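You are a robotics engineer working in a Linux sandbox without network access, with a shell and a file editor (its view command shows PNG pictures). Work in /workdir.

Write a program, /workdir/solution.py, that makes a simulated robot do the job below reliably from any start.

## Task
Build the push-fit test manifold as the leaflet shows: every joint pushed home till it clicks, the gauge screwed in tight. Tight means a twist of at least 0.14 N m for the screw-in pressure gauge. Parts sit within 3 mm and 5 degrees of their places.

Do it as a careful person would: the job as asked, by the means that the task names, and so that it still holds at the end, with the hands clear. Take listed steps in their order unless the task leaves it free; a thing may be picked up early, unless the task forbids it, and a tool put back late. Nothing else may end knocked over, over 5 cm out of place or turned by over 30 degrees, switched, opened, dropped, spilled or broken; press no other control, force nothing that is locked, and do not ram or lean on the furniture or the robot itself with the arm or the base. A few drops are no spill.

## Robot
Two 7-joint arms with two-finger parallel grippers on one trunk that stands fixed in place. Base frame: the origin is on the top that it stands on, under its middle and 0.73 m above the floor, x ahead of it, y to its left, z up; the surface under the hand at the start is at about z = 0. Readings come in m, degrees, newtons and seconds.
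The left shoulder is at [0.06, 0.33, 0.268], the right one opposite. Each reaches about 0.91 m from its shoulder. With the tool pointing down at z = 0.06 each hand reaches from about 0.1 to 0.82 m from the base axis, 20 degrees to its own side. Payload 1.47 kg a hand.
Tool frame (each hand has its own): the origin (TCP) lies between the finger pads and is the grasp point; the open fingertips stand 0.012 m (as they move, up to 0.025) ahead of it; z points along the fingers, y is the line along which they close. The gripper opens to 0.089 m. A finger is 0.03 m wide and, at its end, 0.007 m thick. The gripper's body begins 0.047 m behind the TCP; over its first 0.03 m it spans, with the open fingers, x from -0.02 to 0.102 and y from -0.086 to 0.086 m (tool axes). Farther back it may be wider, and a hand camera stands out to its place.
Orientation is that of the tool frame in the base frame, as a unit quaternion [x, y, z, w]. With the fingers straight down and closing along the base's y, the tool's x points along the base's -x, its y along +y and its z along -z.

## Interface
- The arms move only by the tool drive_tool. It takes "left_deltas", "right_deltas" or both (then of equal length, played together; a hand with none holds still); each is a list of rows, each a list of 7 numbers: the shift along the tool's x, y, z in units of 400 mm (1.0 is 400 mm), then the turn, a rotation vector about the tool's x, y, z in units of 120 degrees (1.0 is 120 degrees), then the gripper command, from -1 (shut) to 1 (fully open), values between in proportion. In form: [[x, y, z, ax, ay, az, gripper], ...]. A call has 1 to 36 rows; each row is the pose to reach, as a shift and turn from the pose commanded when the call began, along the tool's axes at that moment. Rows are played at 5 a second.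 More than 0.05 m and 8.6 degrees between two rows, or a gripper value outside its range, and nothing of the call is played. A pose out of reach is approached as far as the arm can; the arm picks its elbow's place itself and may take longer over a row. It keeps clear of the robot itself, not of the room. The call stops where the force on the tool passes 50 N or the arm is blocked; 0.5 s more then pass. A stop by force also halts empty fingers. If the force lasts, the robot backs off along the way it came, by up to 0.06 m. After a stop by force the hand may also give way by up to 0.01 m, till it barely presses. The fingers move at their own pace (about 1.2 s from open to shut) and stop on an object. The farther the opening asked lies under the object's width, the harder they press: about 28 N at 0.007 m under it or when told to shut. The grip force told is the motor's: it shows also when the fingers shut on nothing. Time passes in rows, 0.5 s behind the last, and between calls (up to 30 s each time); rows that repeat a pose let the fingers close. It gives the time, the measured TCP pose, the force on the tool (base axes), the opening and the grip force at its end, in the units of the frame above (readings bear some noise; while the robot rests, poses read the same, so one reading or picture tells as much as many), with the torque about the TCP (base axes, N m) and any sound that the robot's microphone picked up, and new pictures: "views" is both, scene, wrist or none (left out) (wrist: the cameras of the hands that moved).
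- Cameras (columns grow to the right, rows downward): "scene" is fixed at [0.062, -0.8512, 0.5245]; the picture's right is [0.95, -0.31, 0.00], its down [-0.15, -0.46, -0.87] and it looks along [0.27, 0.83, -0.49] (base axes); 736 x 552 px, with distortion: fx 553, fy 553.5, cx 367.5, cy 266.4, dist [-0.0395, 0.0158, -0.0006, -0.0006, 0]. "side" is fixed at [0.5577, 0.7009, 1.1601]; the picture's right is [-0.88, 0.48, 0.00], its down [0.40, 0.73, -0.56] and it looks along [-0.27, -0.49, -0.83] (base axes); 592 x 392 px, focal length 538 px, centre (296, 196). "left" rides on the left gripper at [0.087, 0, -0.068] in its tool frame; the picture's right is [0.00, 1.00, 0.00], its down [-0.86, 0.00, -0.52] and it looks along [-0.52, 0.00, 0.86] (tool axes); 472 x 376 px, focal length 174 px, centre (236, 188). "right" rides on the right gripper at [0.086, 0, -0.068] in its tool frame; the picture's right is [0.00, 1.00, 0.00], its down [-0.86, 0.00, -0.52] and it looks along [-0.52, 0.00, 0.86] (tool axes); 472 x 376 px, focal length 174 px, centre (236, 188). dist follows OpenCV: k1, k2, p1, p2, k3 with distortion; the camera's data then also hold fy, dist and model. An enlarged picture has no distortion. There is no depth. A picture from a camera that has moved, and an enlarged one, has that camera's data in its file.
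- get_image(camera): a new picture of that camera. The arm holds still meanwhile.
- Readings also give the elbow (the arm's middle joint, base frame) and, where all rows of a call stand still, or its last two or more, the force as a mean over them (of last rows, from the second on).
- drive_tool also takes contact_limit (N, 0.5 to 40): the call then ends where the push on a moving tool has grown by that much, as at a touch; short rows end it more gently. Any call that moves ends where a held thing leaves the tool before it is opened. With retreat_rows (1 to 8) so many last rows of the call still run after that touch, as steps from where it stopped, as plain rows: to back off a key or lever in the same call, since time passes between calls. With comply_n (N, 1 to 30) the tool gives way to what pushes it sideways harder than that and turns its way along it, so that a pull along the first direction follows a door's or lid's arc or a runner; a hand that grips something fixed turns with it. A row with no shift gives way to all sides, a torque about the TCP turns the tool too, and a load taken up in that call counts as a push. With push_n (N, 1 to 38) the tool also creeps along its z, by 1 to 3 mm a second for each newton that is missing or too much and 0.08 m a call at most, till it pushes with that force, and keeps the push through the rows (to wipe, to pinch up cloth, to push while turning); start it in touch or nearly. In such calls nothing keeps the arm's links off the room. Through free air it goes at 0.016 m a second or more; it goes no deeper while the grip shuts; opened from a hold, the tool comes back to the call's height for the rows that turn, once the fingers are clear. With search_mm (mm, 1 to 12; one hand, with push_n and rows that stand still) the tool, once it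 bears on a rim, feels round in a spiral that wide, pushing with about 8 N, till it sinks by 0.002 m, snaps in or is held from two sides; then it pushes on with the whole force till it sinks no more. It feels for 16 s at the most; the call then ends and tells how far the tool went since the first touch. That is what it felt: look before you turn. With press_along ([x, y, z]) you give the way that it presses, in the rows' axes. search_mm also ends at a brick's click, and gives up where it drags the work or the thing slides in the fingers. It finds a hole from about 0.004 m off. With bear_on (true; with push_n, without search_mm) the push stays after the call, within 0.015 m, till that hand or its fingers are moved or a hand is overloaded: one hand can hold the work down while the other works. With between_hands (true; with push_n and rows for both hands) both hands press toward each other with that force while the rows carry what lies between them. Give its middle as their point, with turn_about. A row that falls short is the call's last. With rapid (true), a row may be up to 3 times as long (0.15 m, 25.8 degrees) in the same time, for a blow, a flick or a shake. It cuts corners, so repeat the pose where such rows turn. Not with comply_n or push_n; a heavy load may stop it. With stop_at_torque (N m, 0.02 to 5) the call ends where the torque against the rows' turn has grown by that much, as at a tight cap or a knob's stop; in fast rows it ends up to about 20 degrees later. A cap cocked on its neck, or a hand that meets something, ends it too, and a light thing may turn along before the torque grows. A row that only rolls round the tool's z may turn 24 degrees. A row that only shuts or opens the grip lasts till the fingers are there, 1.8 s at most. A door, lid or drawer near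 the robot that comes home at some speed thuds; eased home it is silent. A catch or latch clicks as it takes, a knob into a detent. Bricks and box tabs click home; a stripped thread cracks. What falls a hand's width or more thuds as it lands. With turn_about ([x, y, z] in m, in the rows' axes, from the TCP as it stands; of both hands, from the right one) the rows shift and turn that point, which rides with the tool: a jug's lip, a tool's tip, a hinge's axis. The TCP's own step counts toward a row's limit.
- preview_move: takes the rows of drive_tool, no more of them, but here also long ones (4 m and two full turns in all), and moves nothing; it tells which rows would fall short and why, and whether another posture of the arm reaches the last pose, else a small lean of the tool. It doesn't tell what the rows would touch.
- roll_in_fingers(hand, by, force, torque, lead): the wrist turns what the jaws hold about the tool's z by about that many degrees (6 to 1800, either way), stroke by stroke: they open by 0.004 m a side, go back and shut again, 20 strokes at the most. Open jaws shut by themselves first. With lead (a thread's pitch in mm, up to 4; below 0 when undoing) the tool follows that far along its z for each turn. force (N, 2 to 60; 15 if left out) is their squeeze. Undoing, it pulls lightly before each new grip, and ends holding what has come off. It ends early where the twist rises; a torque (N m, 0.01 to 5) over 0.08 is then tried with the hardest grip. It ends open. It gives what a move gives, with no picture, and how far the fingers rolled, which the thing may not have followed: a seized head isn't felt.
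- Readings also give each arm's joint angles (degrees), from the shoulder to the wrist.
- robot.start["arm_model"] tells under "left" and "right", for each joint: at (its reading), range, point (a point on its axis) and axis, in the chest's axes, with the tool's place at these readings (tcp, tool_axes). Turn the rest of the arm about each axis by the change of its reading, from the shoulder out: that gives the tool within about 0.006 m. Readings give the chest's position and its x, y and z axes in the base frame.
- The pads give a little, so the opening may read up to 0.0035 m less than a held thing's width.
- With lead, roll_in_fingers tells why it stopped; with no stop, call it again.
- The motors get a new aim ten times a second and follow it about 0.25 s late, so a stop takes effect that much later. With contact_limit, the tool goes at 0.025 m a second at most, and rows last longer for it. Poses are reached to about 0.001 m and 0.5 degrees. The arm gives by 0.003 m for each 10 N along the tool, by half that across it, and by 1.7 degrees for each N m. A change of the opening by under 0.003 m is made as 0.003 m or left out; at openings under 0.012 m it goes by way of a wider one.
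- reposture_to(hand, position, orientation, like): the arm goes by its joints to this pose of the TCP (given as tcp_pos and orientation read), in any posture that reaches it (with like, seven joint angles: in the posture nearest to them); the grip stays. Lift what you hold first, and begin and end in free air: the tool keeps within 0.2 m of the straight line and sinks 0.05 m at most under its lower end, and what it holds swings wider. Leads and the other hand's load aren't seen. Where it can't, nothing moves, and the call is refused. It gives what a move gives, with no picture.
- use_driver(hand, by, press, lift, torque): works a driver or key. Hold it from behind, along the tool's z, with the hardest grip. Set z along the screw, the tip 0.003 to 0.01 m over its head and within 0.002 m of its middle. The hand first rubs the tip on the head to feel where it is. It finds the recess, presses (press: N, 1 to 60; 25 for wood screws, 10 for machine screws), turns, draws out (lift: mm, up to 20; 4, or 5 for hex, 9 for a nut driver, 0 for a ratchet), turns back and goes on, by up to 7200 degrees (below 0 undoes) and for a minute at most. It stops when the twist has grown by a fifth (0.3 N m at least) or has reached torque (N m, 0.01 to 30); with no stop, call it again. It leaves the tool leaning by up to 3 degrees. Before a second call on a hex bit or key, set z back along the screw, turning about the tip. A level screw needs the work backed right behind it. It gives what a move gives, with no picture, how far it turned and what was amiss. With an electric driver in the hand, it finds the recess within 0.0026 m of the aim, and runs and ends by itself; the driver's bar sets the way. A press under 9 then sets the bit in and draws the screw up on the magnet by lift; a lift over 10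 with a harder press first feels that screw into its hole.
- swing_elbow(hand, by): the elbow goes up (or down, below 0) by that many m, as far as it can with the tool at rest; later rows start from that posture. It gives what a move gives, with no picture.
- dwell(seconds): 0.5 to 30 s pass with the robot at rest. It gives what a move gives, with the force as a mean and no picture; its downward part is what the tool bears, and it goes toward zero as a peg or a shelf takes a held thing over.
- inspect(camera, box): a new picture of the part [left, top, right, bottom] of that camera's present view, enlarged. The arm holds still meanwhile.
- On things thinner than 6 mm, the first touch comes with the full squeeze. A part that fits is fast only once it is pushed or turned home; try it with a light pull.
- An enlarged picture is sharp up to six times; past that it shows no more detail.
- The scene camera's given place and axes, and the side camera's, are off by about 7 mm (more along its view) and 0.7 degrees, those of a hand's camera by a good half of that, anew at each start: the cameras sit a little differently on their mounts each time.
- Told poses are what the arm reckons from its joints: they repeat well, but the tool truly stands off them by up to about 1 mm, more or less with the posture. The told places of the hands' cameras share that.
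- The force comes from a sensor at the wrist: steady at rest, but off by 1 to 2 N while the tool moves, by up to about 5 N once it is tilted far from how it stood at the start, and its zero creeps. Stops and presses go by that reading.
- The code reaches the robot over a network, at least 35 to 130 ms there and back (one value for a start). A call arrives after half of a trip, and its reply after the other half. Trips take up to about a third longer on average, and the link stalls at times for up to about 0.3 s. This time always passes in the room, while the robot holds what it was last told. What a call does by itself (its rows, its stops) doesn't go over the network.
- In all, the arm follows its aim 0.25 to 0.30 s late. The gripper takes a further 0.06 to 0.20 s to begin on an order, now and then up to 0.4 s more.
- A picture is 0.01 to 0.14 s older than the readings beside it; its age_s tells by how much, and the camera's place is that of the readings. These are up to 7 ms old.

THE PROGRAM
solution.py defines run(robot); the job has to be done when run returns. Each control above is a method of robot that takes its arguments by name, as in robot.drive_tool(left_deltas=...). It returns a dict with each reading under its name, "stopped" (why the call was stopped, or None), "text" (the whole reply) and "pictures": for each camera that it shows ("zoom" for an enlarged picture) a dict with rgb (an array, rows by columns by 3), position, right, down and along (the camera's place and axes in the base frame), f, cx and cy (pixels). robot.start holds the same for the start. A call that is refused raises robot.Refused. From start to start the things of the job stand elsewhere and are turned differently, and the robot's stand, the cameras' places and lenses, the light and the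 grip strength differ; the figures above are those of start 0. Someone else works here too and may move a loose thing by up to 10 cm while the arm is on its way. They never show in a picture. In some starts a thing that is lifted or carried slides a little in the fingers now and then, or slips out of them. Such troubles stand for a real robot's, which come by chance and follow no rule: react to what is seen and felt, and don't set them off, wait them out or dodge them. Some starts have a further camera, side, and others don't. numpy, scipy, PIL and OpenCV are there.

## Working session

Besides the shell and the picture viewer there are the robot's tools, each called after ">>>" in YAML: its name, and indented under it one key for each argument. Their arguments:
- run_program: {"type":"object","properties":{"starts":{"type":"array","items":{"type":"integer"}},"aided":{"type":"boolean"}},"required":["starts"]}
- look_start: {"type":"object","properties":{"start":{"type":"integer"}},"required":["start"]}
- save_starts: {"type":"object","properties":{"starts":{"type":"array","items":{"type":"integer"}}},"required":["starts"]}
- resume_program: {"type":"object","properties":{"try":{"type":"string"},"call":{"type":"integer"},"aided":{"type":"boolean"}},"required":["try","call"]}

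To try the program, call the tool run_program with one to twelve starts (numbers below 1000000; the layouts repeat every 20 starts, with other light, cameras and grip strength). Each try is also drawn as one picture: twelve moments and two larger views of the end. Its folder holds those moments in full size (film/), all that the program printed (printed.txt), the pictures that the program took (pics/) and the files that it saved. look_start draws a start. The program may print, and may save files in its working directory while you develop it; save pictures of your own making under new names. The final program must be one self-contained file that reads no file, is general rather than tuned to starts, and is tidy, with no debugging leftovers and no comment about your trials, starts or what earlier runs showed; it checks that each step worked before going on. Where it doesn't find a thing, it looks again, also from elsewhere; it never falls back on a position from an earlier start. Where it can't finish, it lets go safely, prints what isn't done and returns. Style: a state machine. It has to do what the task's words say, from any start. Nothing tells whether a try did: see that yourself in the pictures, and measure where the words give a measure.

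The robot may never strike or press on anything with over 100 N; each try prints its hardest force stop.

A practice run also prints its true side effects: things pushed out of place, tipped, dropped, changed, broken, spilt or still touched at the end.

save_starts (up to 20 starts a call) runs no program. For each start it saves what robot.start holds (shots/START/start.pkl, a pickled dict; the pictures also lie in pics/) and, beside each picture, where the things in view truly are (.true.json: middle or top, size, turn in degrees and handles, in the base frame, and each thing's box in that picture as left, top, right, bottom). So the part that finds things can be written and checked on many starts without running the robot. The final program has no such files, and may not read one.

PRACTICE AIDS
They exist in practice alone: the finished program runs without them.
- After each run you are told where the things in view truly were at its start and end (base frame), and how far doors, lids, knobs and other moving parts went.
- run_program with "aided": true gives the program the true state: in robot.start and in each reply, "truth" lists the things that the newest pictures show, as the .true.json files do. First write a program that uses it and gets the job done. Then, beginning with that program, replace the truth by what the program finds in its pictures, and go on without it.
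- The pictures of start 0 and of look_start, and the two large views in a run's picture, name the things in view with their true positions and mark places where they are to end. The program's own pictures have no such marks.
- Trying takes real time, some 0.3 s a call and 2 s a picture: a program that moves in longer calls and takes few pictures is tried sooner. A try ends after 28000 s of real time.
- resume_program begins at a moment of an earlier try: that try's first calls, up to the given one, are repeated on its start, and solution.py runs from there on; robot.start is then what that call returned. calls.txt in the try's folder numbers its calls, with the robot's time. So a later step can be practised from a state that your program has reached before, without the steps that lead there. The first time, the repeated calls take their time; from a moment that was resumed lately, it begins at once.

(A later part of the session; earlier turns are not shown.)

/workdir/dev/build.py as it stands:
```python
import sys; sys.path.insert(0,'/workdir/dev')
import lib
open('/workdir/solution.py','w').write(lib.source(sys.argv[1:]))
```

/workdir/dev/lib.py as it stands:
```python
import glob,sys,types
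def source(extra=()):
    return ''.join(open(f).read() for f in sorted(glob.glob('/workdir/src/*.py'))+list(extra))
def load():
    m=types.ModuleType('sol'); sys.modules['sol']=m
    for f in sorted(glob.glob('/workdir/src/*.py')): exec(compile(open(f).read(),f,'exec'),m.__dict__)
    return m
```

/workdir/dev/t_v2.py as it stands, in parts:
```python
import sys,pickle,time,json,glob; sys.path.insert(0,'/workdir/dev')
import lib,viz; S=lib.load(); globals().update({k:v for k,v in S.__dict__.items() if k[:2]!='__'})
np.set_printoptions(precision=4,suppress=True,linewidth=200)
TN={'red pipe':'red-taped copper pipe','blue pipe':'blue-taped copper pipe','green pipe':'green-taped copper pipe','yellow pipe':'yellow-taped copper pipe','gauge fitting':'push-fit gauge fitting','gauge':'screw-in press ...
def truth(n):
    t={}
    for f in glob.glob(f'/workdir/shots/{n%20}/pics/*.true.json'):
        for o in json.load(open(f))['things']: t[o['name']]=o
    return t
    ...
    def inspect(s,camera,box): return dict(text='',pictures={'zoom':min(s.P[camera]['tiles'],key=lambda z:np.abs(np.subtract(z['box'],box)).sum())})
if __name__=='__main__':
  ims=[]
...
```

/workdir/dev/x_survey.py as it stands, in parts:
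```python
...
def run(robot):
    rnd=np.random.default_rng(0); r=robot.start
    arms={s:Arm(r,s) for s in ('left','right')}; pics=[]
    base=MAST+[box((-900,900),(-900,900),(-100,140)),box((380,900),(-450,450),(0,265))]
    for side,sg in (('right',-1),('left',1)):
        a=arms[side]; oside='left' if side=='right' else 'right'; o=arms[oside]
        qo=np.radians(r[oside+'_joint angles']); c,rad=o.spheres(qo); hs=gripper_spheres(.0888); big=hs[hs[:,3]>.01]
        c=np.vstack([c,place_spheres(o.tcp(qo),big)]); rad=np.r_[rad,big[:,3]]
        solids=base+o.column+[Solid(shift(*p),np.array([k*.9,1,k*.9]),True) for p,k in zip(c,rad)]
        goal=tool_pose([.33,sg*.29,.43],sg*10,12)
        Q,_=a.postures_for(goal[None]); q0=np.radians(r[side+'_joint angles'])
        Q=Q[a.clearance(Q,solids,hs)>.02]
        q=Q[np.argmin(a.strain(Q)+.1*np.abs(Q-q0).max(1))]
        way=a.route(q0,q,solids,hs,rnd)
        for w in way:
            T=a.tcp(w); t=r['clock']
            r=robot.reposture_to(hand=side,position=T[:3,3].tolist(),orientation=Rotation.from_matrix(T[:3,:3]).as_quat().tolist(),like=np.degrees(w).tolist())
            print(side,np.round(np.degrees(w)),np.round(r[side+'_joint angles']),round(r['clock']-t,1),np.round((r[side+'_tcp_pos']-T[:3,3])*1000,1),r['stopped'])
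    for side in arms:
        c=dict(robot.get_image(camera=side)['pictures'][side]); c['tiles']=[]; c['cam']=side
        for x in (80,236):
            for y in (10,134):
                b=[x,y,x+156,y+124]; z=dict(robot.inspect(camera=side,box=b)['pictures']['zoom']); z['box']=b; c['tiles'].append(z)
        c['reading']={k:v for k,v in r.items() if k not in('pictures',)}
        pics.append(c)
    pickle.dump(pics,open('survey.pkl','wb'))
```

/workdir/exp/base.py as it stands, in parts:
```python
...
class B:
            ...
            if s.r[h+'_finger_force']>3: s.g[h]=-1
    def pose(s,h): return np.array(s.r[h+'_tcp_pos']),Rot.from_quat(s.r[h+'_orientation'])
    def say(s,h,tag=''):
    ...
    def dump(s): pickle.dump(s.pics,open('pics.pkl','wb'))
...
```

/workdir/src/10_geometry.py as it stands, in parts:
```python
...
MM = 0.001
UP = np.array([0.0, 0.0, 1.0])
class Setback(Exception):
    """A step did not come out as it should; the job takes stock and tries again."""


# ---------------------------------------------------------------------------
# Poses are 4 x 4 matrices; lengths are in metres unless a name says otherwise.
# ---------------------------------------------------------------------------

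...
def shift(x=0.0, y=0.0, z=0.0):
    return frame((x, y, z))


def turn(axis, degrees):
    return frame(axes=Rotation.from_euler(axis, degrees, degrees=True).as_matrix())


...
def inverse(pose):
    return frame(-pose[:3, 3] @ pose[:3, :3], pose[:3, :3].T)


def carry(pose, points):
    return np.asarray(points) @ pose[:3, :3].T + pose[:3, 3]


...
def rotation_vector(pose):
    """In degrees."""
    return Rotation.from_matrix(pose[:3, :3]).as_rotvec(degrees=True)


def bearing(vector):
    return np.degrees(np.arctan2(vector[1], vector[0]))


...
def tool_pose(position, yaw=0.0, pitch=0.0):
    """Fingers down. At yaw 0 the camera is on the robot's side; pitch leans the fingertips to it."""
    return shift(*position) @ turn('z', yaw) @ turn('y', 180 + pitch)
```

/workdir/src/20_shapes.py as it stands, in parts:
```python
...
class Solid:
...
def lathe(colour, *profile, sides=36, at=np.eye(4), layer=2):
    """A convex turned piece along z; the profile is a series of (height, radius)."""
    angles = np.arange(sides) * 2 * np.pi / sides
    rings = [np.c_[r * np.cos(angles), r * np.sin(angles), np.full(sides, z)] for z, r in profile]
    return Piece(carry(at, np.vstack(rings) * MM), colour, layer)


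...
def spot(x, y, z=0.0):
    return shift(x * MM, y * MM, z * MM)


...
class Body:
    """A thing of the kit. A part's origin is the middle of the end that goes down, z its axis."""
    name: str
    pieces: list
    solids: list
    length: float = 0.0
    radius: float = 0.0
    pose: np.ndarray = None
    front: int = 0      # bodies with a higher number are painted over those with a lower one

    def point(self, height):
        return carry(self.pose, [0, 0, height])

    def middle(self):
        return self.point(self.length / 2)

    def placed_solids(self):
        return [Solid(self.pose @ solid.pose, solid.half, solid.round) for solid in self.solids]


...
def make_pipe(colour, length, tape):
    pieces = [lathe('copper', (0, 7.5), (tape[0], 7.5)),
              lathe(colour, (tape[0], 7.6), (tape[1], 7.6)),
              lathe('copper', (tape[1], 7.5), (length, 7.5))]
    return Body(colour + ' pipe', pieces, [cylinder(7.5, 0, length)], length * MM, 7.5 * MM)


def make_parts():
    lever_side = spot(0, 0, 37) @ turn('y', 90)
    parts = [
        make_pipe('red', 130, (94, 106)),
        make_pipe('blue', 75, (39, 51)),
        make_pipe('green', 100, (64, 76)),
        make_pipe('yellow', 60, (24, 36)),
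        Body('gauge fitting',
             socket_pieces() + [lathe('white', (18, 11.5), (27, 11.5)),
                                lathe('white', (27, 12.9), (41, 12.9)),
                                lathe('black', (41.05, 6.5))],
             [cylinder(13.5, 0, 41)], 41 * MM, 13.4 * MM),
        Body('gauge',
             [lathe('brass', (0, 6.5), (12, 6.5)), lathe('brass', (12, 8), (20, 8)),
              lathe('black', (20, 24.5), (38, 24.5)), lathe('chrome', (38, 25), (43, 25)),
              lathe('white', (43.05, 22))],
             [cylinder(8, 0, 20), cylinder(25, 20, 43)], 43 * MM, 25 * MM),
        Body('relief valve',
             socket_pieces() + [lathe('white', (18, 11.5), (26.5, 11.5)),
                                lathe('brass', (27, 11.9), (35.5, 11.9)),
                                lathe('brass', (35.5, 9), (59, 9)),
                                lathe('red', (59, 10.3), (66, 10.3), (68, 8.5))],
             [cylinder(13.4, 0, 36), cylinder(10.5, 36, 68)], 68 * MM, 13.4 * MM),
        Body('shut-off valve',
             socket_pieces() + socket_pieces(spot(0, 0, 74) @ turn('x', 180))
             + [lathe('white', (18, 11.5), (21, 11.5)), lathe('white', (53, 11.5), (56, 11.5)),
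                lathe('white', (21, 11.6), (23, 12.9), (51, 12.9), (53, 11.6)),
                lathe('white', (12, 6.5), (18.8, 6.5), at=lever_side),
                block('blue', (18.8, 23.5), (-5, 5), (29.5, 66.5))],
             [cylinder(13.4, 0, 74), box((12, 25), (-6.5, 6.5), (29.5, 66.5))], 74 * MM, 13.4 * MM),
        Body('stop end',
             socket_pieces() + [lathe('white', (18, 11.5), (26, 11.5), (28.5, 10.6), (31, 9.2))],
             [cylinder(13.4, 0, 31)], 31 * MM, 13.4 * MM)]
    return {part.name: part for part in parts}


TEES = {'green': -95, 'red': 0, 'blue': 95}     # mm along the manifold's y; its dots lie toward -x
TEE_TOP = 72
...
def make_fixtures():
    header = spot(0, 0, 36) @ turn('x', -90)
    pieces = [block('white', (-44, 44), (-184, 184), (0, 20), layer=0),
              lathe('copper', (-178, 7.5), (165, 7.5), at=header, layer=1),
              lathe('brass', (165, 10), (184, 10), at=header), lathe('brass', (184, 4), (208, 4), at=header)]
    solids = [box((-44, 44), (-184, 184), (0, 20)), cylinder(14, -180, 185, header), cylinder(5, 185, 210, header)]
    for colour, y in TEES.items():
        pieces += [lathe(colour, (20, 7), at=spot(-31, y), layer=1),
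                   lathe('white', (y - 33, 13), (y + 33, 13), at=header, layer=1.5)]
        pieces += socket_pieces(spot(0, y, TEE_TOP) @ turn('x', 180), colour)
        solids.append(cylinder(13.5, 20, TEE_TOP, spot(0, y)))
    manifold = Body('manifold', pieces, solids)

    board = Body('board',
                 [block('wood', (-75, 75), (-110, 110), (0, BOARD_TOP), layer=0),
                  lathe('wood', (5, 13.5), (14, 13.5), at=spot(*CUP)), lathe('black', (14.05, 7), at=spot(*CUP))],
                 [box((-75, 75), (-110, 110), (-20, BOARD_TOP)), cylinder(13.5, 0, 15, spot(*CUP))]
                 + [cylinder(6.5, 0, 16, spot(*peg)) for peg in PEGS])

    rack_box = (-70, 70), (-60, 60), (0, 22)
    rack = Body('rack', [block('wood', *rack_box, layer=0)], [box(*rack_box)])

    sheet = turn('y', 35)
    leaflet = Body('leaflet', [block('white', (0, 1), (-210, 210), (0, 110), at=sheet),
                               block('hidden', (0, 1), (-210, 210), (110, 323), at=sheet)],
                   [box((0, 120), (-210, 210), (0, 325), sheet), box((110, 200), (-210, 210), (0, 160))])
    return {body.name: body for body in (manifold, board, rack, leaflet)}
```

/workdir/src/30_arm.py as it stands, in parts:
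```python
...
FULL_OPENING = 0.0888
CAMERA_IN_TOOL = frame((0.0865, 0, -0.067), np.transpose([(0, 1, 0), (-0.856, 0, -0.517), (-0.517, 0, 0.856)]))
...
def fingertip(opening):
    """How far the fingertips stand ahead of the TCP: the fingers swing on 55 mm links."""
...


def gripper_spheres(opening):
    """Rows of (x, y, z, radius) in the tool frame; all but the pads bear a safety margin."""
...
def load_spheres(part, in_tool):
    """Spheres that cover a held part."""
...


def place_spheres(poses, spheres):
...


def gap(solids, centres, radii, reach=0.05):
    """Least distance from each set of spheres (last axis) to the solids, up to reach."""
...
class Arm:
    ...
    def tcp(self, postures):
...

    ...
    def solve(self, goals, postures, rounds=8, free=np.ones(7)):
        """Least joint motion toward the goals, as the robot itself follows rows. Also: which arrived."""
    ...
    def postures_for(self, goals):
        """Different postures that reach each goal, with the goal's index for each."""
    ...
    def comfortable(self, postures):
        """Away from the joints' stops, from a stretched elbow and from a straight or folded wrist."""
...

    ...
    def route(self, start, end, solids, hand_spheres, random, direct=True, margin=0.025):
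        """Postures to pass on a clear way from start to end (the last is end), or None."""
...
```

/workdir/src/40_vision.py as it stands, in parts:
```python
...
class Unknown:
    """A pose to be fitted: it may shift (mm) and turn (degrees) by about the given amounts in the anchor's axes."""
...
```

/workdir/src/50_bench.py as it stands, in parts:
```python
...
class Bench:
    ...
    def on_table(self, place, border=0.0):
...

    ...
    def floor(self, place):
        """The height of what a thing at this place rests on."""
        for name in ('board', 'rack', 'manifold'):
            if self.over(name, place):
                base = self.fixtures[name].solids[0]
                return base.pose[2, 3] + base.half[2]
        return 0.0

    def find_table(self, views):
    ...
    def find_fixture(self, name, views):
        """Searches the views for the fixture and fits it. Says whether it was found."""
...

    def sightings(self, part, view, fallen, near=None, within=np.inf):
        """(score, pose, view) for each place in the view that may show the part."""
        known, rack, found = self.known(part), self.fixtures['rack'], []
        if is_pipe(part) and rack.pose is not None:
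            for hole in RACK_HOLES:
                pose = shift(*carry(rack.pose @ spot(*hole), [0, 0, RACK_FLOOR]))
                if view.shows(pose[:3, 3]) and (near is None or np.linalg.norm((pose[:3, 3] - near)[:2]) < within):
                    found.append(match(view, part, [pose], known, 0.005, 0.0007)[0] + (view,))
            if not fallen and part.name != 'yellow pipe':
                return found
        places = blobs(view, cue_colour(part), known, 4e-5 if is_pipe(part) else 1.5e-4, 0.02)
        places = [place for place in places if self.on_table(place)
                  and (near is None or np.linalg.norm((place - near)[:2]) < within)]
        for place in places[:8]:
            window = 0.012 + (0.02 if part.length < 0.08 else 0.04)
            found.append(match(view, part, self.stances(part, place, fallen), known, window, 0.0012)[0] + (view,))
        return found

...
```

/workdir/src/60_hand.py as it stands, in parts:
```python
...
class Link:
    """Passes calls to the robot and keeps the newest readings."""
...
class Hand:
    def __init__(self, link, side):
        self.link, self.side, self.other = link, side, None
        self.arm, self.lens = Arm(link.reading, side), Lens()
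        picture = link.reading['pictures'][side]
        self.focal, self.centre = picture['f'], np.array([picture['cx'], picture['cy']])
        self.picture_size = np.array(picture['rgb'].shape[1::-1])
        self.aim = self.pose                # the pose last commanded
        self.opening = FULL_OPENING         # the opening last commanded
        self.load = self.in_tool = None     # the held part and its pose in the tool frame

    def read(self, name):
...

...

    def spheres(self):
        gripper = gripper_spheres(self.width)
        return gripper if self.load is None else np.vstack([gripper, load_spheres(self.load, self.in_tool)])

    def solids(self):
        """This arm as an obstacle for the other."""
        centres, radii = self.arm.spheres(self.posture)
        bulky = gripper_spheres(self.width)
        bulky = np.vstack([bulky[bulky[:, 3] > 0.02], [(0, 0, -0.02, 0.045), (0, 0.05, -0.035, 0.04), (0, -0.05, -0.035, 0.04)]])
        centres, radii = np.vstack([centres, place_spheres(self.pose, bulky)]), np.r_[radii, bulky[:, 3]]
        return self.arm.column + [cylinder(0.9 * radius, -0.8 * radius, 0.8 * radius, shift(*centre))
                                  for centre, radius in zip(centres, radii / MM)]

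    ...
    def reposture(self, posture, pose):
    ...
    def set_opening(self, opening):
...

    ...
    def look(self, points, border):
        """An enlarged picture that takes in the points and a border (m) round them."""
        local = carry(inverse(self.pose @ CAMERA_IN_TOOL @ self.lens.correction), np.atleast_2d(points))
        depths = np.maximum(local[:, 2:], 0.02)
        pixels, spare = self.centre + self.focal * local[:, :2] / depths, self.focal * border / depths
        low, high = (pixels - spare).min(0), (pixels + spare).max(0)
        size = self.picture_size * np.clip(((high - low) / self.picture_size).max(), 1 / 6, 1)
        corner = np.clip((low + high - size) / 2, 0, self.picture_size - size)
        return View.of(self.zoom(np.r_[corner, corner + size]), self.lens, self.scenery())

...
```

View /workdir/view/a.png

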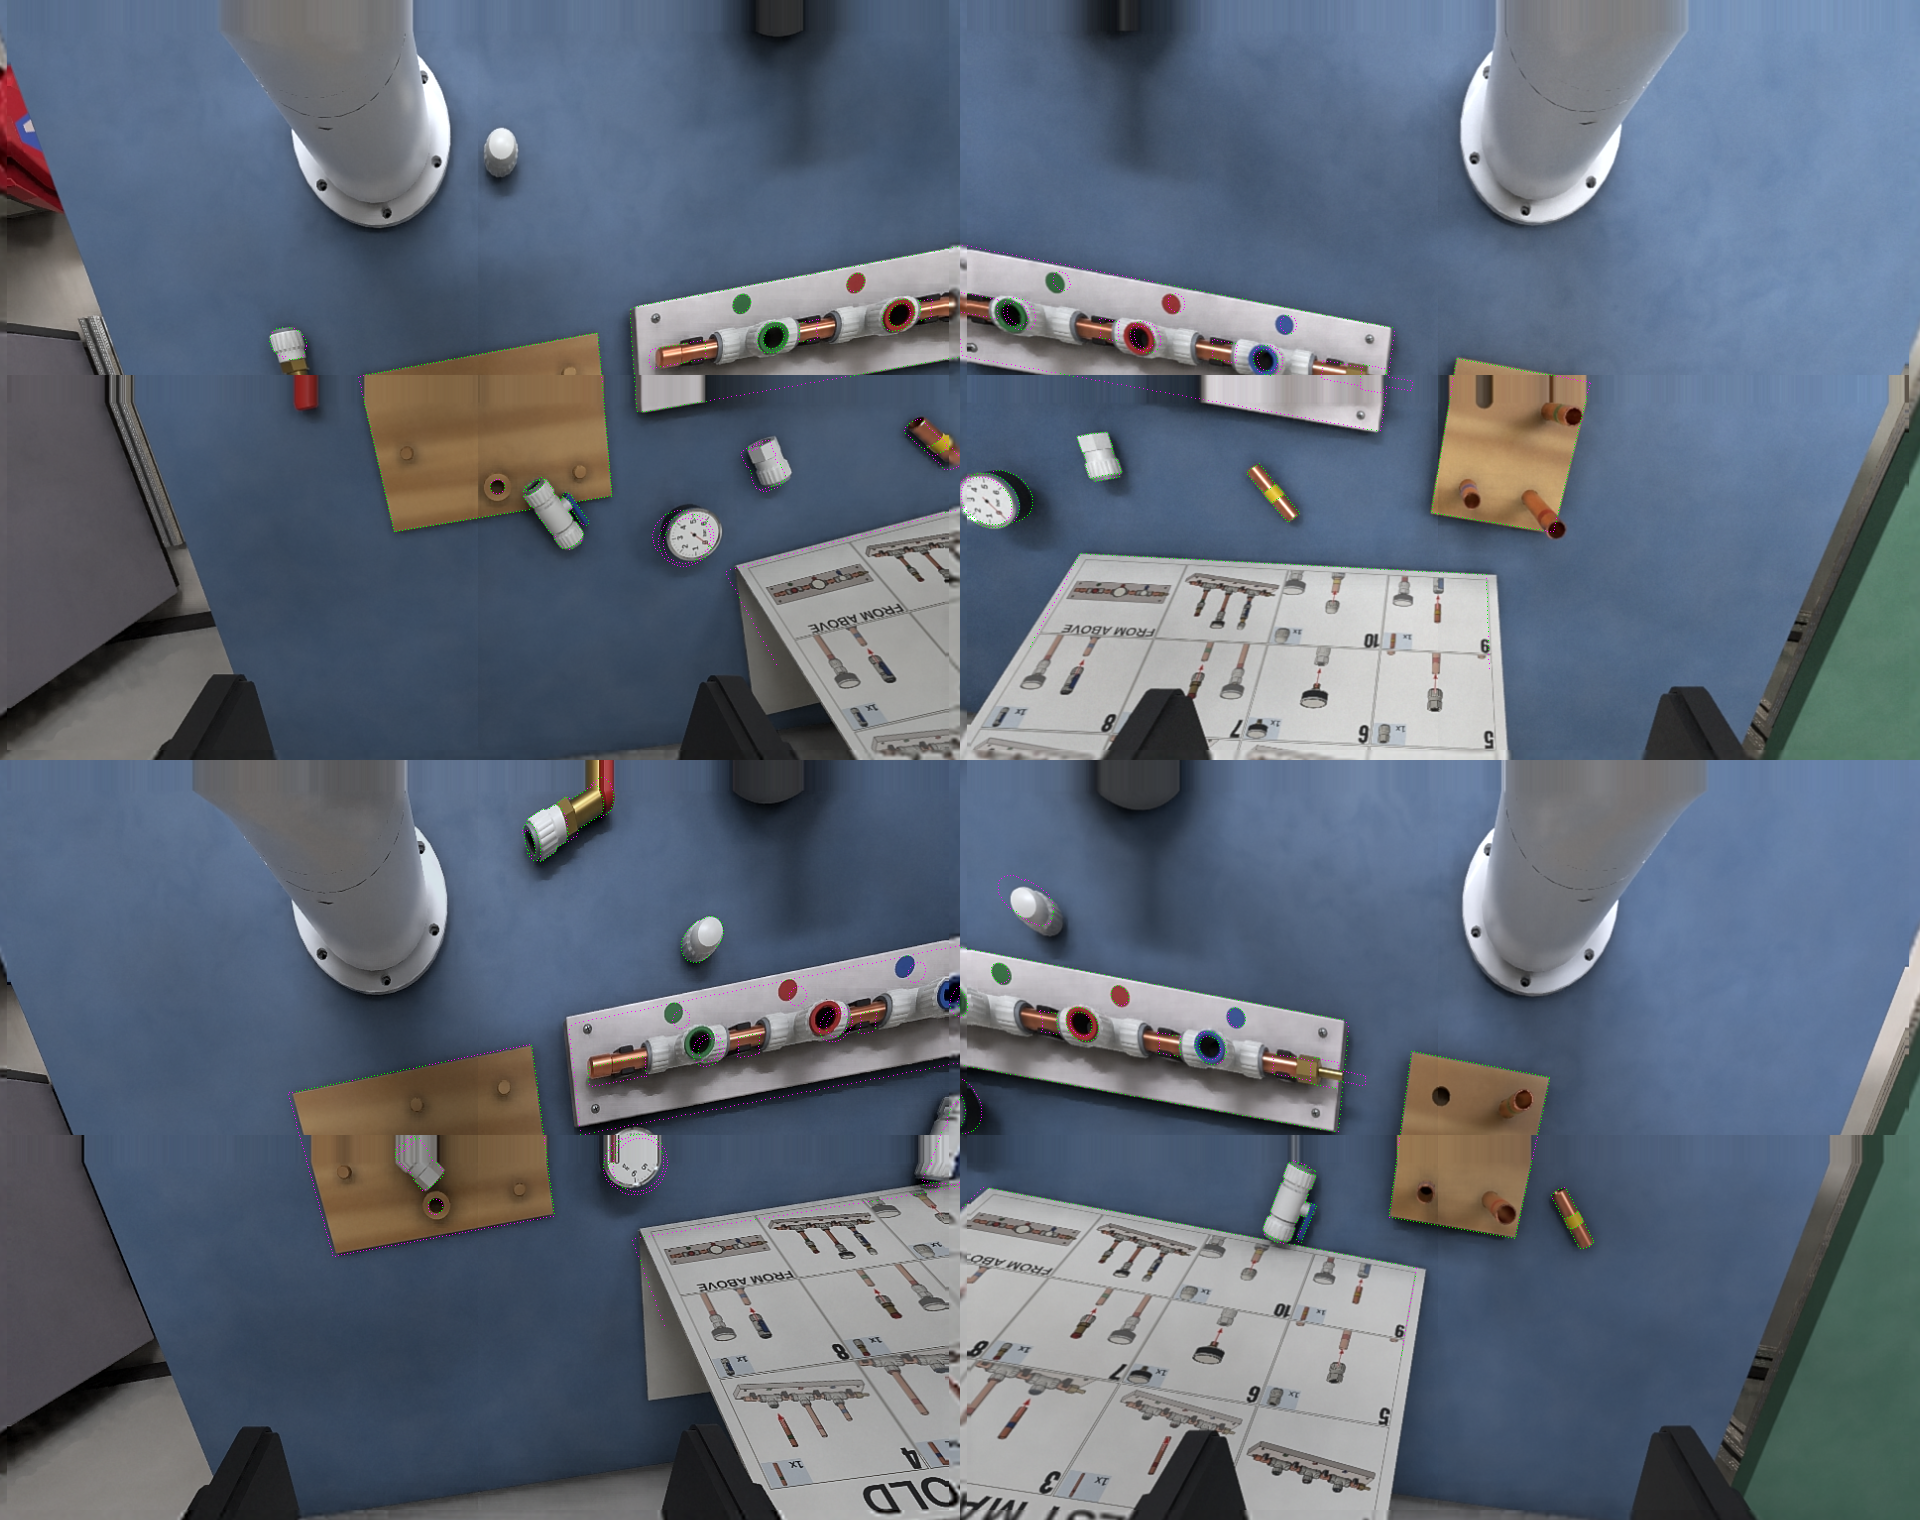

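```bash
cd /workdir && python - <<'EOF'
p='/workdir/src/20_shapes.py'; s=open(p).read()
s=s.replace("""    radius: float = 0.0
    pose""","""    radius: float = 0.0
    grips: tuple = ()   # (from, to, radius): the stretches of the axis where the fingers may hold it
    pose""")
s=s.replace("length * MM, 7.5 * MM)","length * MM, 7.5 * MM, ((0, length, 7.5),))")
s=s.replace("41 * MM, 13.4 * MM)","41 * MM, 13.4 * MM, (nut, (27, 41, 12.9)))")
s=s.replace("43 * MM, 25 * MM)","43 * MM, 25 * MM, ((20, 43, 25),))")
s=s.replace("68 * MM, 13.4 * MM)","68 * MM, 13.4 * MM, (nut, (56, 68, 10.3)))")
s=s.replace("74 * MM, 13.4 * MM)","74 * MM, 13.4 * MM,\n             (nut, (58, 70, 13.3)))")
s=s.replace("31 * MM, 13.4 * MM)","31 * MM, 13.4 * MM, (nut,))")
s=s.replace("    lever_side = spot(0, 0, 37) @ turn('y', 90)\n","    lever_side, nut = spot(0, 0, 37) @ turn('y', 90), (4, 16, 13.3)\n")
s=s.replace("(165, 10), (184, 10), at=header), lathe('brass', (184, 4), (208, 4)","(160, 10), (178, 10), at=header), lathe('brass', (178, 4), (198, 4)").replace("(-178, 7.5), (165, 7.5)","(-178, 7.5), (160, 7.5)")
open(p,'w').write(s)
p='/workdir/src/60_hand.py'; s=open(p).read()
s=s.replace('''    def solids(self):
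        """This arm as an obstacle for the other."""
        centres, radii = self.arm.spheres(self.posture)
''','''    def solids(self, posture=None):
        """This arm as an obstacle for the other."""
        posture = self.posture if posture is None else posture
        centres, radii = self.arm.spheres(posture)
''').replace("place_spheres(self.pose, bulky)","place_spheres(self.arm.tcp(posture), bulky)")
s=s.replace("        self.load = self.in_tool = None     #","        self.rest = None                    # the posture in which it waits, out of the other's way\n        self.load = self.in_tool = None     #")
open(p,'w').write(s)
EOF
cat > src/70_planner.py <<'EOF'


# ---------------------------------------------------------------------------
# Planning: how to hold a part, with which hand, and from which side to mount it
# ---------------------------------------------------------------------------

LIFT = 0.10         # the straight way down to a part and up again
HOVER = 0.022       # the gap between a held part and its joint while they are lined up


@dataclass
class Joint:
    """Where a part goes: the middle of the mouth it meets, and how deep the two overlap when home."""
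    mouth: np.ndarray
    depth: float
    heading: float      # of the dots' side, which the shut-off valve's lever must face

    def place(self, height, heading=0.0):
        """The pose of an upright part whose end stands so high above the mouth."""
        return shift(*self.mouth + height * UP) @ turn('z', heading)


@dataclass(eq=False)
class Grasp:
    pose: np.ndarray    # the tool in the part's frame, before any roll about the part's axis
    width: float
    pitch: float        # the tool's pitch when the part stands upright; None if it holds the part's two ends
    cost: float


@dataclass
class Move:
    """A hand's way to a goal: by its joints to a posture above, and from there straight down."""
    hand: Hand
    goal: np.ndarray
    above: np.ndarray
    posture: np.ndarray
    cost: float
    opening: float = 0.0
    grasp: Grasp = None


def grasps_of(part):
    """Ways to lay the pads on the part. The bite is how far a pad reaches past the part's axis."""
    grasps, steps = [], np.arange(-50, 50, 0.5)
    for (first, last, radius), pitch in itertools.product(part.grips, range(-180, 180, 15)):
        tip, upright = fingertip(2 * radius * MM) / MM, tool_pose((0, 0, 0), 0, pitch)
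        axis, side = upright[2, :3], upright[0, :3] * (1 if upright[0, 2] >= 0 else -1)
        farthest = max(np.dot(side, (x, 0, z)) for x in (-15, 15) for z in (tip, tip - 37))
        for bite in sorted({min(15, part.radius / MM - 1.8), min(15, max(5.7, part.radius / MM - 5)), 15, 20}):
            line = side * (farthest - bite) + np.outer(steps, axis)
            chord = line[(np.abs(line[:, 0]) <= 15) & (line[:, 2] <= tip) & (line[:, 2] >= tip - 37)]
            half = len(chord) / 4
            for height in np.arange(first - 10, last + 14.1, 2.0 if last - first < 30 else 4.0) if half else ():
                low, high = max(height - half, first), min(height + half, last)
                if high - low >= 9:
                    origin = chord.mean(0) - height * axis
                    cost = 0.4 * (1 - min(high - low, 20) / 20) + 0.006 * (low + high) / 2 + 0.015 * abs(bite - 15)
                    cost += 0.003 * abs(height - (low + high) / 2)
                    grasps.append(Grasp(upright @ shift(*-origin * MM), 2 * radius * MM, pitch, cost))
    if part.length < 0.076 and part.name != 'gauge':
        for bite in (part.radius - 0.002, part.radius / 2):
            across = shift(z=part.length / 2) @ turn('y', -90) @ turn('z', 90)
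            grasps.append(Grasp(across @ shift(z=bite - fingertip(part.length)), part.length, None, 1.0 - 10 * bite))
    return grasps


def downward(tools):
    """Which tool poses suit work on the table: fingers well down, and closing nearly level."""
    return (tools[..., 2, 2] < -0.55) & (np.abs(tools[..., 2, 1]) < 0.38)


def rolls_of(pose):
    """Rolls about a part's axis; for a lying part, one of them turns its x straight up."""
    first = bearing(pose[2, :2]) if abs(pose[2, 2]) < 0.9 else -bearing(pose[:2, 0]) * np.sign(pose[2, 2])
    return np.array([turn('z', first + roll) for roll in range(0, 360, 15)])


def nearby(solids, place, distance):
    return [solid for solid in solids if gap([solid], place[None], 0.0, distance) < distance]


def lifted(poses, height):
    return shift(z=height) @ poses


class Planner:
    def __init__(self, bench, hands):
        self.bench, self.hands = bench, hands
        self.grasps = {name: grasps_of(part) for name, part in bench.parts.items()}

    def obstacles(self, hand, *without):
        return self.bench.solids(*without) + hand.other.solids(hand.other.rest)

    def reach(self, hand, goals, costs, lift, gripper, load=None, without=(), margin=0.0):
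        """The feasible moves to the goals, cheapest first. The load's spheres count only above the goal."""
        if not len(goals):
            return []
        arm, solids = hand.arm, self.obstacles(hand, *without)
        postures, index = arm.postures_for(goals)
        strain = np.zeros(len(index))
        for share in (0, 0.33, 0.66, 1) if lift else (1,):
            if not len(index):
                return []
            postures, arrived = arm.solve(lifted(goals[index], share * lift), postures, 4)
            spheres = gripper if load is None or share < 1 else np.vstack([gripper, load])
            clearance = arm.clearance(postures, solids, spheres)
            keep = arrived & arm.comfortable(postures) & (clearance > margin)
            strain = np.maximum(strain, arm.strain(postures) + (share == 1) * np.maximum(0, 0.02 - clearance) * 15)
            postures, index, strain = postures[keep], index[keep], strain[keep]
        total = np.asarray(costs)[index] + strain + 0.06 * np.abs(postures - hand.posture).max(1)
        return [Move(hand, goals[index[k]], lifted(goals[index[k]], lift), postures[k], total[k], grasp=index[k])
                for k in np.argsort(total)]

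    def mounting_tools(self, part, in_part, width, joint, headings):
        """Tool poses with the part home in the joint, and which of them the opened gripper has room for."""
        tools = np.array([joint.place(-joint.depth, heading) @ in_part for heading in headings])
        gripper = gripper_spheres(min(width + 0.012, FULL_OPENING))
        solids = nearby(self.bench.solids(part), joint.mouth, 0.35)
        clearance = gap(solids, place_spheres(tools, gripper), gripper[:, 3])
        closed = gripper_spheres(width)
        return tools, (clearance > 0.002) & (gap(solids, place_spheres(tools, closed), closed[:, 3]) > 0.002)

    def mountings(self, hand, part, in_part, width, joint):
        """Moves that bring a part, held by the tool pose in_part, over its joint and down into it."""
        headings = joint.heading + np.arange(-180, 180, 15)
        tools, free = self.mounting_tools(part, in_part, width, joint, headings)
        costs = 0.5 * (headings != joint.heading) * (part.name == 'shut-off valve')
        gripper = gripper_spheres(min(width + 0.012, FULL_OPENING))
        return self.reach(hand, tools[free], costs[free], joint.depth + HOVER, gripper,
                          load_spheres(part, inverse(in_part)), (part,), 0.001)

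    def clear_grasps(self, part, pose, grasps):
        """For a part at the pose: (cost, grasp, tool pose, opening) of the best grasp for each tool direction."""
        rolls = rolls_of(pose)
        tools = pose @ rolls[None] @ np.array([grasp.pose for grasp in grasps])[:, None]
        which, roll = np.nonzero(downward(tools))
        tools, middle = tools[which, roll], carry(pose, [0, 0, part.length / 2])
        widths = np.array([grasp.width for grasp in grasps])[which]
        own = [Solid(pose @ solid.pose, solid.half, solid.round) for solid in part.solids]
        columns = [solid for hand in self.hands for solid in hand.arm.column]
        table, *others = self.bench.solids(part) + columns
        others = nearby(others, middle, 0.3)
        costs, openings = np.full(len(tools), np.inf), np.zeros(len(tools))
        for width in np.unique(widths):
            closed = gripper_spheres(width + 0.002)
            alive = np.flatnonzero(widths == width)
            centres = place_spheres(tools[alive], closed)
            alive = alive[(gap(own, centres, closed[:, 3]) > 0) & (gap([table], centres, closed[:, 3]) > 0.001)]
            centres = place_spheres(tools[alive], closed)
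            alive = alive[gap(others, centres, closed[:, 3]) > 0.0005]
            for spare, penalty in ((0.010, 0.0), (0.006, 0.15), (0.0035, 0.4), (0.002, 0.9)):
                opening = min(width + 2 * spare, FULL_OPENING)
                gripper = gripper_spheres(opening)
                clearance = np.minimum.reduce([gap(others + own, place_spheres(lifted(tools[alive], height), gripper),
                                                   gripper[:, 3]) + 0.1 * height for height in (0, 0.012, 0.03)])
                cost = np.where(clearance > 0.0008, penalty + np.maximum(0, 0.004 - clearance) * 150, np.inf)
                better = cost < costs[alive]
                costs[alive[better]], openings[alive[better]] = cost[better], opening
                alive = alive[costs[alive] > 0.15]
        costs += np.array([grasp.cost for grasp in grasps])[which] + 2.0 * np.abs(tools[:, 2, 1])
        best = {}
        for k in np.argsort(costs)[:np.isfinite(costs).sum()]:
            best.setdefault((grasps[which[k]].pitch, roll[k]), (costs[k], grasps[which[k]], tools[k], openings[k]))
        return list(best.values())

    def picks(self, part, pose, grasps, extra_cost, hands):
        """Moves that take the part at the pose by one of the grasps, cheapest first."""
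        poses = [pose] + [pose @ shift(z=part.length) @ turn('x', 180)] * (part.name == 'yellow pipe')
        choices = [choice for each in poses for choice in self.clear_grasps(part, each, grasps)] if grasps else []
        moves = []
        for hand, opening in itertools.product(hands, {choice[3] for choice in choices}):
            some = [choice for choice in choices if choice[3] == opening]
            costs = [cost + extra_cost(grasp, tool) for cost, grasp, tool, _ in some]
            for move in self.reach(hand, np.array([choice[2] for choice in some]), costs, LIFT,
                                   gripper_spheres(opening), without=(part,)):
                move.opening, move.grasp = opening, some[move.grasp][1]
                move.cost -= 0.35 * hand.is_near(move.above)
                moves.append(move)
        return sorted(moves, key=lambda move: move.cost)

    def direct_pick(self, part, pose, joint, hands):
        """The best way to take the part so that the same hand can mount it, or None."""
        limit = 0 if part.name == 'gauge' else 90
        headings = joint.heading + np.arange(0, 360, 45)
        grasps = [grasp for grasp in self.grasps[part.name] if grasp.pitch is not None and abs(grasp.pitch) <= limit]
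        tools = np.array([[joint.place(-joint.depth, heading) @ grasp.pose for heading in headings] for grasp in grasps])
        solids, roomy = nearby(self.bench.solids(part), joint.mouth, 0.12), np.zeros(len(grasps), bool)
        for width in {grasp.width for grasp in grasps}:
            some, closed = np.array([grasp.width == width for grasp in grasps]), gripper_spheres(width)
            roomy[some] = (gap(solids, place_spheres(tools[some], closed), closed[:, 3]) > 0.004).any(1)
        standing = abs(pose[2, 2]) > 0.7

        def tilt_cost(grasp, _):
            return abs(grasp.pitch) / 40 if standing else min(abs(grasp.pitch + 50) / 120, 0.4)

        best, mountings = None, {}
        for move in self.picks(part, pose, list(itertools.compress(grasps, roomy)), tilt_cost, hands):
            if best is not None and move.cost > best.cost or len(mountings) > 24:
                break
            key = move.hand, move.grasp
            if key not in mountings:
                found = self.mountings(move.hand, part, move.grasp.pose, move.grasp.width, joint)
                mountings[key] = move.hand.arm.strain(found[0].posture) if found else np.inf
            move.cost += mountings[key]
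            if np.isfinite(move.cost) and (best is None or move.cost < best.cost):
                best = move
        return best

    def staging_spots(self, part):
        """Free places on the table, the roomiest first."""
        solids = self.bench.solids(part)[1:] + [solid for hand in self.hands for solid in hand.arm.column]
        places = np.array([(x, y, 0.003) for x in np.arange(0.12, 0.6, 0.02) for y in np.arange(-0.56, 0.57, 0.02)])
        places = places[[self.bench.on_table(place, 0.1) for place in places]]
        room = gap(solids, places[:, None], 0.0, 0.11)
        reach = np.min([np.abs(np.linalg.norm((places - hand.arm.shoulder)[:, :2], axis=1) - 0.4)
                        for hand in self.hands], axis=0)
        spots = []
        for k in np.argsort(0.15 * reach - room):
            if room[k] > 0.05 and all(np.linalg.norm(places[k] - other) > 0.15 for other in spots):
                spots.append(places[k])
        return spots[:5]

    def stagings(self, hand, part, in_part, width, spots):
        """Moves that set a part, held by the tool pose in_part, down at one of the spots."""
        stances = [stance for place in spots for stance in self.bench.staged_stances(part, place)]
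        levered = part.name == 'shut-off valve'
        poses = np.array([stance @ roll for stance in stances for roll in rolls_of(stance)])
        tools = poses @ in_part
        keep = downward(tools) & (np.abs(tools[:, 2, 1]) < 0.13) & ((poses[:, 2, 0] > -0.3) | (not levered))
        gripper = gripper_spheres(min(width + 0.016, FULL_OPENING))
        poses, tools = poses[keep], tools[keep]
        keep = gap(self.bench.solids(part), place_spheres(tools, gripper), gripper[:, 3]) > -0.001
        poses, tools = poses[keep], tools[keep]
        costs = 1 + tools[:, 2, 2] + levered * np.abs(poses[:, 2, 0]) + 0.5 * (poses[:, 2, 2] < 0.7)
        return self.reach(hand, tools, costs, LIFT, gripper, load_spheres(part, inverse(in_part)), (part,), -0.001)

    def useful_staging(self, hand, part, in_part, width, joint):
        """The best way to set the held part down so that some hand can then take and mount it, or None."""
        tried = []
        for move in self.stagings(hand, part, in_part, width, self.staging_spots(part)):
            pose = move.goal @ inverse(in_part)
            if any(np.linalg.norm(pose[:3, 3] - other[:3, 3]) < 0.07 and pose[:3, 2] @ other[:3, 2] > 0.8 for other in tried):
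                continue
            tried.append(pose)
            follow_up = self.direct_pick(part, pose, joint, self.hands)
            if follow_up is not None and follow_up.cost < 1.2 + 0.2 * len(tried):
                return move
            if len(tried) > 14:
                break
        return None

    def staging_pick(self, part, hands):
        """The best way to take a part that has to be set down and taken anew, or None."""
        def usefulness(grasp, tool):
            return 1 + tool[2, 2]

        spots, tried = self.staging_spots(part), set()
        for move in self.picks(part, part.pose, self.grasps[part.name], usefulness, hands):
            if (move.hand, move.grasp) not in tried and len(tried) < 20:
                tried.add((move.hand, move.grasp))
                if self.stagings(move.hand, part, inverse(part.pose) @ move.goal, move.grasp.width, spots):
                    return move
        return None

    def viewpoints(self, hand, target, distance, yaws, pitches=(0, 20, -20)):
        """Moves that bring the hand's camera to the distance from the target, with nothing between them."""
        ray = np.array([-np.sin(np.radians(19)), 0, np.cos(np.radians(19))])
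        back = shift(*-(CAMERA_IN_TOOL[:3, 3] + distance * ray))
        goals = np.array([tool_pose(target, yaw, pitch) @ back for yaw in yaws for pitch in pitches])
        costs = np.array([0.02 * i + 0.1 * j for i in range(len(yaws)) for j in range(len(pitches))])
        eyes = (goals @ CAMERA_IN_TOOL)[:, None, :3, 3]
        sight = eyes + np.linspace(0, 1 - 0.05 / distance, 20)[:, None] * (target - eyes)
        costs += 2 * (gap(self.obstacles(hand) + hand.arm.column, sight, 0.012) < 0)
        return self.reach(hand, goals, costs, 0, hand.spheres(), without=(hand.load,), margin=0.015)
EOF
python - <<'EOF'
p='/workdir/src/50_bench.py'; s=open(p).read()
s=s.replace('''    def sightings(self''','''    def staged_stances(self, part, place):
        """The ways to set the part down on purpose."""
        poses = [shift(place[0], place[1])] if part.name in ('gauge', 'stop end', 'gauge fitting') else []
        return poses + [shift(place[0], place[1], part.radius) @ turn('z', heading) @ turn('y', 90)
                        @ shift(z=-part.length / 2) for heading in range(0, 360, 30)]

    def sightings(self''')
open(p,'w').write(s)
p='/workdir/src/60_hand.py'; s=open(p).read()
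s=s.replace('''    def spheres(self):''','''    def is_near(self, pose):
        return (np.linalg.norm((self.pose - pose)[:3, 3]) < 0.03
                and np.linalg.norm(rotation_vector(inverse(self.pose) @ pose)) < 22)

    def spheres(self):''')
open(p,'w').write(s)
EOF
cat > src/80_job.py <<'EOF'


# ---------------------------------------------------------------------------
# The job
# ---------------------------------------------------------------------------

class Job:
    def __init__(self, robot):
        self.link, self.bench, self.random = Link(robot), Bench(), np.random.default_rng(1)
        self.hands = right, left = Hand(self.link, 'right'), Hand(self.link, 'left')
        right.other, left.other = left, right
        self.planner = Planner(self.bench, self.hands)
        self.overviews = []

    # ----- getting about -----

    def travel(self, move):
        """Takes the hand along a clear way to the pose above the move's goal."""
        hand = move.hand
        for direct in (True, False, False):
            solids = self.bench.solids(hand.load) + hand.other.solids()
            way = hand.arm.route(hand.posture, move.posture, solids, hand.spheres(), self.random, direct)
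            if way is None:
                break
            try:
                for posture in way[:-1]:
                    hand.reposture(posture, hand.arm.tcp(posture))
                return hand.reposture(move.posture, move.above)
            except Setback as setback:
                if 'refused' not in str(setback):
                    raise
        raise NoWay(f'no clear way for the {hand.side} arm')

    def take_first(self, moves):
        """Travels the first of the moves that has a clear way, after the other hand has made room."""
        for move in moves[:4]:
            self.rest(move.hand.other)
            try:
                self.travel(move)
                return move
            except NoWay:
                continue
        raise NoWay('no way to get the hand there')

    def resting_moves(self, hand, x, y):
        outward = np.sign(hand.arm.shoulder[1])
        goals = np.array([tool_pose((x, outward * y, height), outward * yaw, 14)
                          for height in (0.43, 0.47) for yaw in (15, 30, 45)])
        return self.planner.reach(hand, goals, 0.1 * np.arange(len(goals)), 0, hand.spheres(), margin=0.01)

    def rest(self, hand):
        if hand.rest is not None and np.abs(hand.posture - hand.rest).max() > 0.15:
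            pose = hand.arm.tcp(hand.rest)
            self.travel(Move(hand, pose, pose, hand.rest, 0))

    # ----- states -----

    def survey(self):
        """Looks over the bench from above with both hands and finds the table and the manifold."""
        for hand in sorted(self.hands, key=lambda hand: abs(hand.pose[1, 3])):
            hand.set_opening(FULL_OPENING)
            self.travel(self.resting_moves(hand, 0.29, 0.29)[0])
        self.overviews = [hand.overview() for hand in self.hands]
        self.bench.find_table(self.overviews)
        for name in self.bench.fixtures:
            if not self.bench.find_fixture(name, self.overviews):
                raise Setback(f'the {name} was not found')
        self.bench.surveyed = True
        for hand in self.hands:
            hand.rest = self.resting_moves(hand, 0.27, 0.38)[0].posture
        return self.calibrate

    def calibrate(self):
        """Learns how each hand's camera sits on its mount, and where the manifold is, from views of it."""
        manifold, pairs = self.bench.fixtures['manifold'], []
        tees = carry(manifold.pose, np.array([(x, y, z) for y in TEES.values() for x, z in ((0, TEE_TOP), (-31, 20))]) * MM)
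        for hand, overview in zip(self.hands, self.overviews):
            outward, views = np.sign(hand.arm.shoulder[1]), [overview]
            for yaw in (10, 100, 190):
                yaws = outward * (yaw + np.array([0, -15, 15, -30, 30]))
                self.take_first(self.planner.viewpoints(hand, tees.mean(0), 0.27, yaws))
                hand.move(hand.aim)
                views.append(hand.look(tees, 0.02))
            for widths in ((6, 3, 1.5), (1, 0.6)):
                fit([(view, manifold) for view in views],
                    [Unknown(hand.lens, 'correction', 4, 0.5), Unknown(manifold, 'pose', (6, 6, 0), (0, 0, 1), manifold.pose)],
                    [], widths)
            pairs += [(view, manifold) for view in views]
        return None
EOF
python - <<'EOF'
p='/workdir/src/10_geometry.py'; s=open(p).read()
s=s.replace('''tries again."""
''','''tries again."""


class NoWay(Setback):
    """The planner found no clear way."""
''',1)
open(p,'w').write(s)
EOF
cat > dev/hooks.py <<'EOF'

import pickle,time,traceback
np.set_printoptions(precision=4,suppress=True,linewidth=220)
class Recorder:
    def __init__(s,robot):
        s.robot=robot; s.Refused=robot.Refused; s.start=robot.start; s.f=open('log.pkl','wb'); pickle.dump(('start',{},dict(robot.start)),s.f); s.t=robot.start['clock']; s.quiet=False
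        s.txt=open('log.txt','w')
    def note(s,*a): print(*a,file=s.txt); s.txt.flush()
    def __getattr__(s,name):
        def call(**kw):
            try: r=getattr(s.robot,name)(**kw)
            except s.Refused as e:
                pickle.dump((name,kw,str(e)),s.f); s.note(name,'REFUSED',e); raise
            pickle.dump((name,kw,dict(r)),s.f); s.f.flush()
            h=kw.get('hand') or kw.get('camera') or ('left' if 'left_deltas' in kw else 'right')
            extra=[l[:260] for l in r['text'].split('\n') if not l.startswith(('left_','right_','left j','right j','chest','clock'))]
            opts={k:v for k,v in kw.items() if k not in('left_deltas','right_deltas','hand','camera','position','orientation','like')}
            if name in('inspect','get_image') : s.note(name,h,opts,r.get('clock'))
            else: s.note(name[:6],h[0],len(kw.get(h+'_deltas',())),opts or '','t',r['clock'],r[h+'_tcp_pos'],'F',r[h+'_contact_force'],'T',r[h+'_wrist_torque'],'w',r[h+'_width'],r[h+'_finger_force'],'q',np.round(r[h+'_joint angles']).astype(int),r['stopped'] or '',extra or '')
            return r
        return call
EOF
cat > dev/x_data.py <<'EOF'

def run(robot):
    rec=Recorder(robot); job=Job(rec); globals()['LIKELY']=-1
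    job.survey(); job.calibrate()
    b=job.bench
    print('manifold',b.fixtures['manifold'].pose[:3,3],round(bearing(b.fixtures['manifold'].pose[:3,0]),2),[(np.round(h.lens.correction[:3,3]*1000,1),np.round(rotation_vector(h.lens.correction),2)) for h in job.hands])
    out=[]
    T={}
    for r in (robot.start,): 
        for o in r['truth']: T[o['name']]=o
    import json,glob
    keep=[(v,'overview') for v in job.overviews]
    for h in job.hands[::-1]:
        names=[n for n in T if n!='leaflet' and (T[n]['centre'][1]>0.02)==(h.side=='left') and 'blue-t' not in n and 'green-t' not in n]
        for n in names:
            c=np.array(T[n]['centre']); 
            if 'red-t' in n: c=c+[-.03,-.025,-.01]
            try:
                job.take_first(job.planner.viewpoints(h,c,0.24,np.arange(0,360,30),(20,0) if 'red-t' not in n else (-10,-25)))
                h.move(h.aim); keep.append((h.look(c,.055 if 'red-t' not in n else .09),n))
            except Setback as e: print(n,e)
    for v,n in keep: v._shares=None
    pickle.dump(dict(views=[(n,v.tone.astype(np.float16),v.told,v.lens.correction,v.lens.table,v.focal,v.centre,[(x.name,[(p.corners,p.colour) for p in x.pieces],x.pose,x.front) for x in v.scenery]) for v,n in keep],fix={k:f.pose for k,f in b.fixtures.items()},extent=b.extent),open('data.pkl','wb'))
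    print('clock',job.link.reading['clock'])
EOF
cat > dev/fake.py <<'EOF'
"""kinematic stand-in robot for planner checks"""
import sys,pickle,time,json,glob; sys.path.insert(0,'/workdir/dev')
from t_v2 import *
def setup(n,rnd=None):
    class R:
        Refused=KeyError; start=pickle.load(open(f'/workdir/shots/{n%20}/start.pkl','rb'))
        def reposture_to(s,hand,position,orientation,like):
            s.legs+=1; return {'text':'','stopped':None,hand+'_tcp_pos':position,hand+'_orientation':orientation,hand+'_joint angles':like}
        legs=0
    job=Job(R()); T=truth(n); b=job.bench
    M=np.array(T['red-taped copper pipe']['centre'][:2])-[.08,.335]
    for hand in sorted(job.hands,key=lambda h:abs(h.pose[1,3])): job.travel(job.resting_moves(hand,.29,.29)[0])
    b.fixtures['manifold'].pose=shift(*M); b.fixtures['board'].pose=shift(*M+[.045,-.325]); b.fixtures['rack'].pose=shift(*M+[.04,.305])
    l=T['leaflet']; b.fixtures['leaflet'].pose=shift(*l['centre'][:2])@turn('z',l['yaw']+90)@shift(-.097)
    b.extent=np.array([M+[-.335,-.655],M+[.44,.655]]); b.surveyed=True
    for hand in job.hands: hand.rest=job.resting_moves(hand,.27,.38)[0].posture
    return job,T,M
if __name__=='__main__':
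    for n in range(20):
        t=time.time(); job,T,M=setup(n); out=[job.link.robot.legs]
        for hand in job.hands:
            o=np.sign(hand.arm.shoulder[1])
            for yaw in (10,100,190):
                mv=job.planner.viewpoints(hand,np.r_[M,.046],.27,o*(yaw+np.array([0,-15,15,-30,30]))); l=job.link.robot.legs
                m=job.take_first(mv); out.append((round(float(m.cost),2),job.link.robot.legs-l))
        print(n,out,round(time.time()-t,1))
EOF
python dev/fake.py
```

```text
0 [2, (0.06, 2), (0.09, 1), (0.09, 1), (0.08, 2), (0.09, 1), (0.09, 1)] 1.1
1 [2, (0.05, 2), (0.09, 1), (0.09, 1), (0.08, 2), (0.09, 1), (0.09, 1)] 1.1
2 [2, (0.06, 2), (0.09, 1), (0.09, 1), (0.08, 2), (0.09, 1), (0.09, 1)] 1.2
3 [2, (0.07, 2), (0.09, 1), (0.09, 1), (0.09, 2), (0.09, 1), (0.09, 1)] 1.3
4 [2, (0.07, 2), (0.09, 1), (0.09, 1), (0.09, 2), (0.09, 1), (0.09, 1)] 1.3
5 [2, (0.05, 2), (0.09, 1), (0.09, 1), (0.08, 2), (0.09, 1), (0.09, 1)] 1.2
6 [2, (0.07, 2), (0.09, 1), (0.09, 1), (0.09, 2), (0.09, 1), (0.09, 1)] 1.3
7 [2, (0.06, 2), (0.09, 1), (0.09, 1), (0.09, 2), (0.09, 1), (0.09, 1)] 1.3
8 [2, (0.06, 2), (0.09, 1), (0.09, 1), (0.08, 2), (0.09, 1), (0.09, 1)] 1.2
9 [2, (0.05, 2), (0.09, 1), (0.09, 1), (0.08, 2), (0.09, 1), (0.09, 1)] 1.0
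10 [2, (0.06, 2), (0.09, 1), (0.09, 1), (0.07, 2), (0.09, 1), (0.09, 1)] 1.1
11 [2, (0.07, 2), (0.09, 1), (0.09, 1), (0.09, 2), (0.09, 1), (0.09, 1)] 1.1
12 [2, (0.07, 2), (0.09, 1), (0.09, 1), (0.16, 2), (0.24, 1), (0.22, 1)] 1.1
13 [2, (0.06, 2), (0.09, 1), (0.09, 1), (0.07, 2), (0.09, 1), (0.09, 1)] 1.1
14 [2, (0.06, 2), (0.09, 1), (0.09, 1), (0.08, 2), (0.09, 1), (0.09, 1)] 1.1
15 [2, (0.06, 2), (0.09, 1), (0.09, 1), (0.07, 2), (0.09, 1), (0.09, 1)] 1.3
16 [2, (0.07, 2), (0.09, 1), (0.09, 1), (0.09, 2), (0.09, 1), (0.09, 1)] 1.2
17 [2, (0.06, 2), (0.09, 1), (0.09, 1), (0.07, 2), (0.09, 1), (0.09, 1)] 1.1
18 [2, (0.14, 2), (0.24, 1), (0.22, 1), (0.1, 2), (0.09, 1), (0.09, 1)] 1.0
19 [2, (0.06, 2), (0.09, 1), (0.09, 1), (0.07, 2), (0.09, 1), (0.09, 1)] 1.0
```

```bash
cd /workdir && python dev/build.py dev/hooks.py dev/x_data.py
```

```text
(no output)
```

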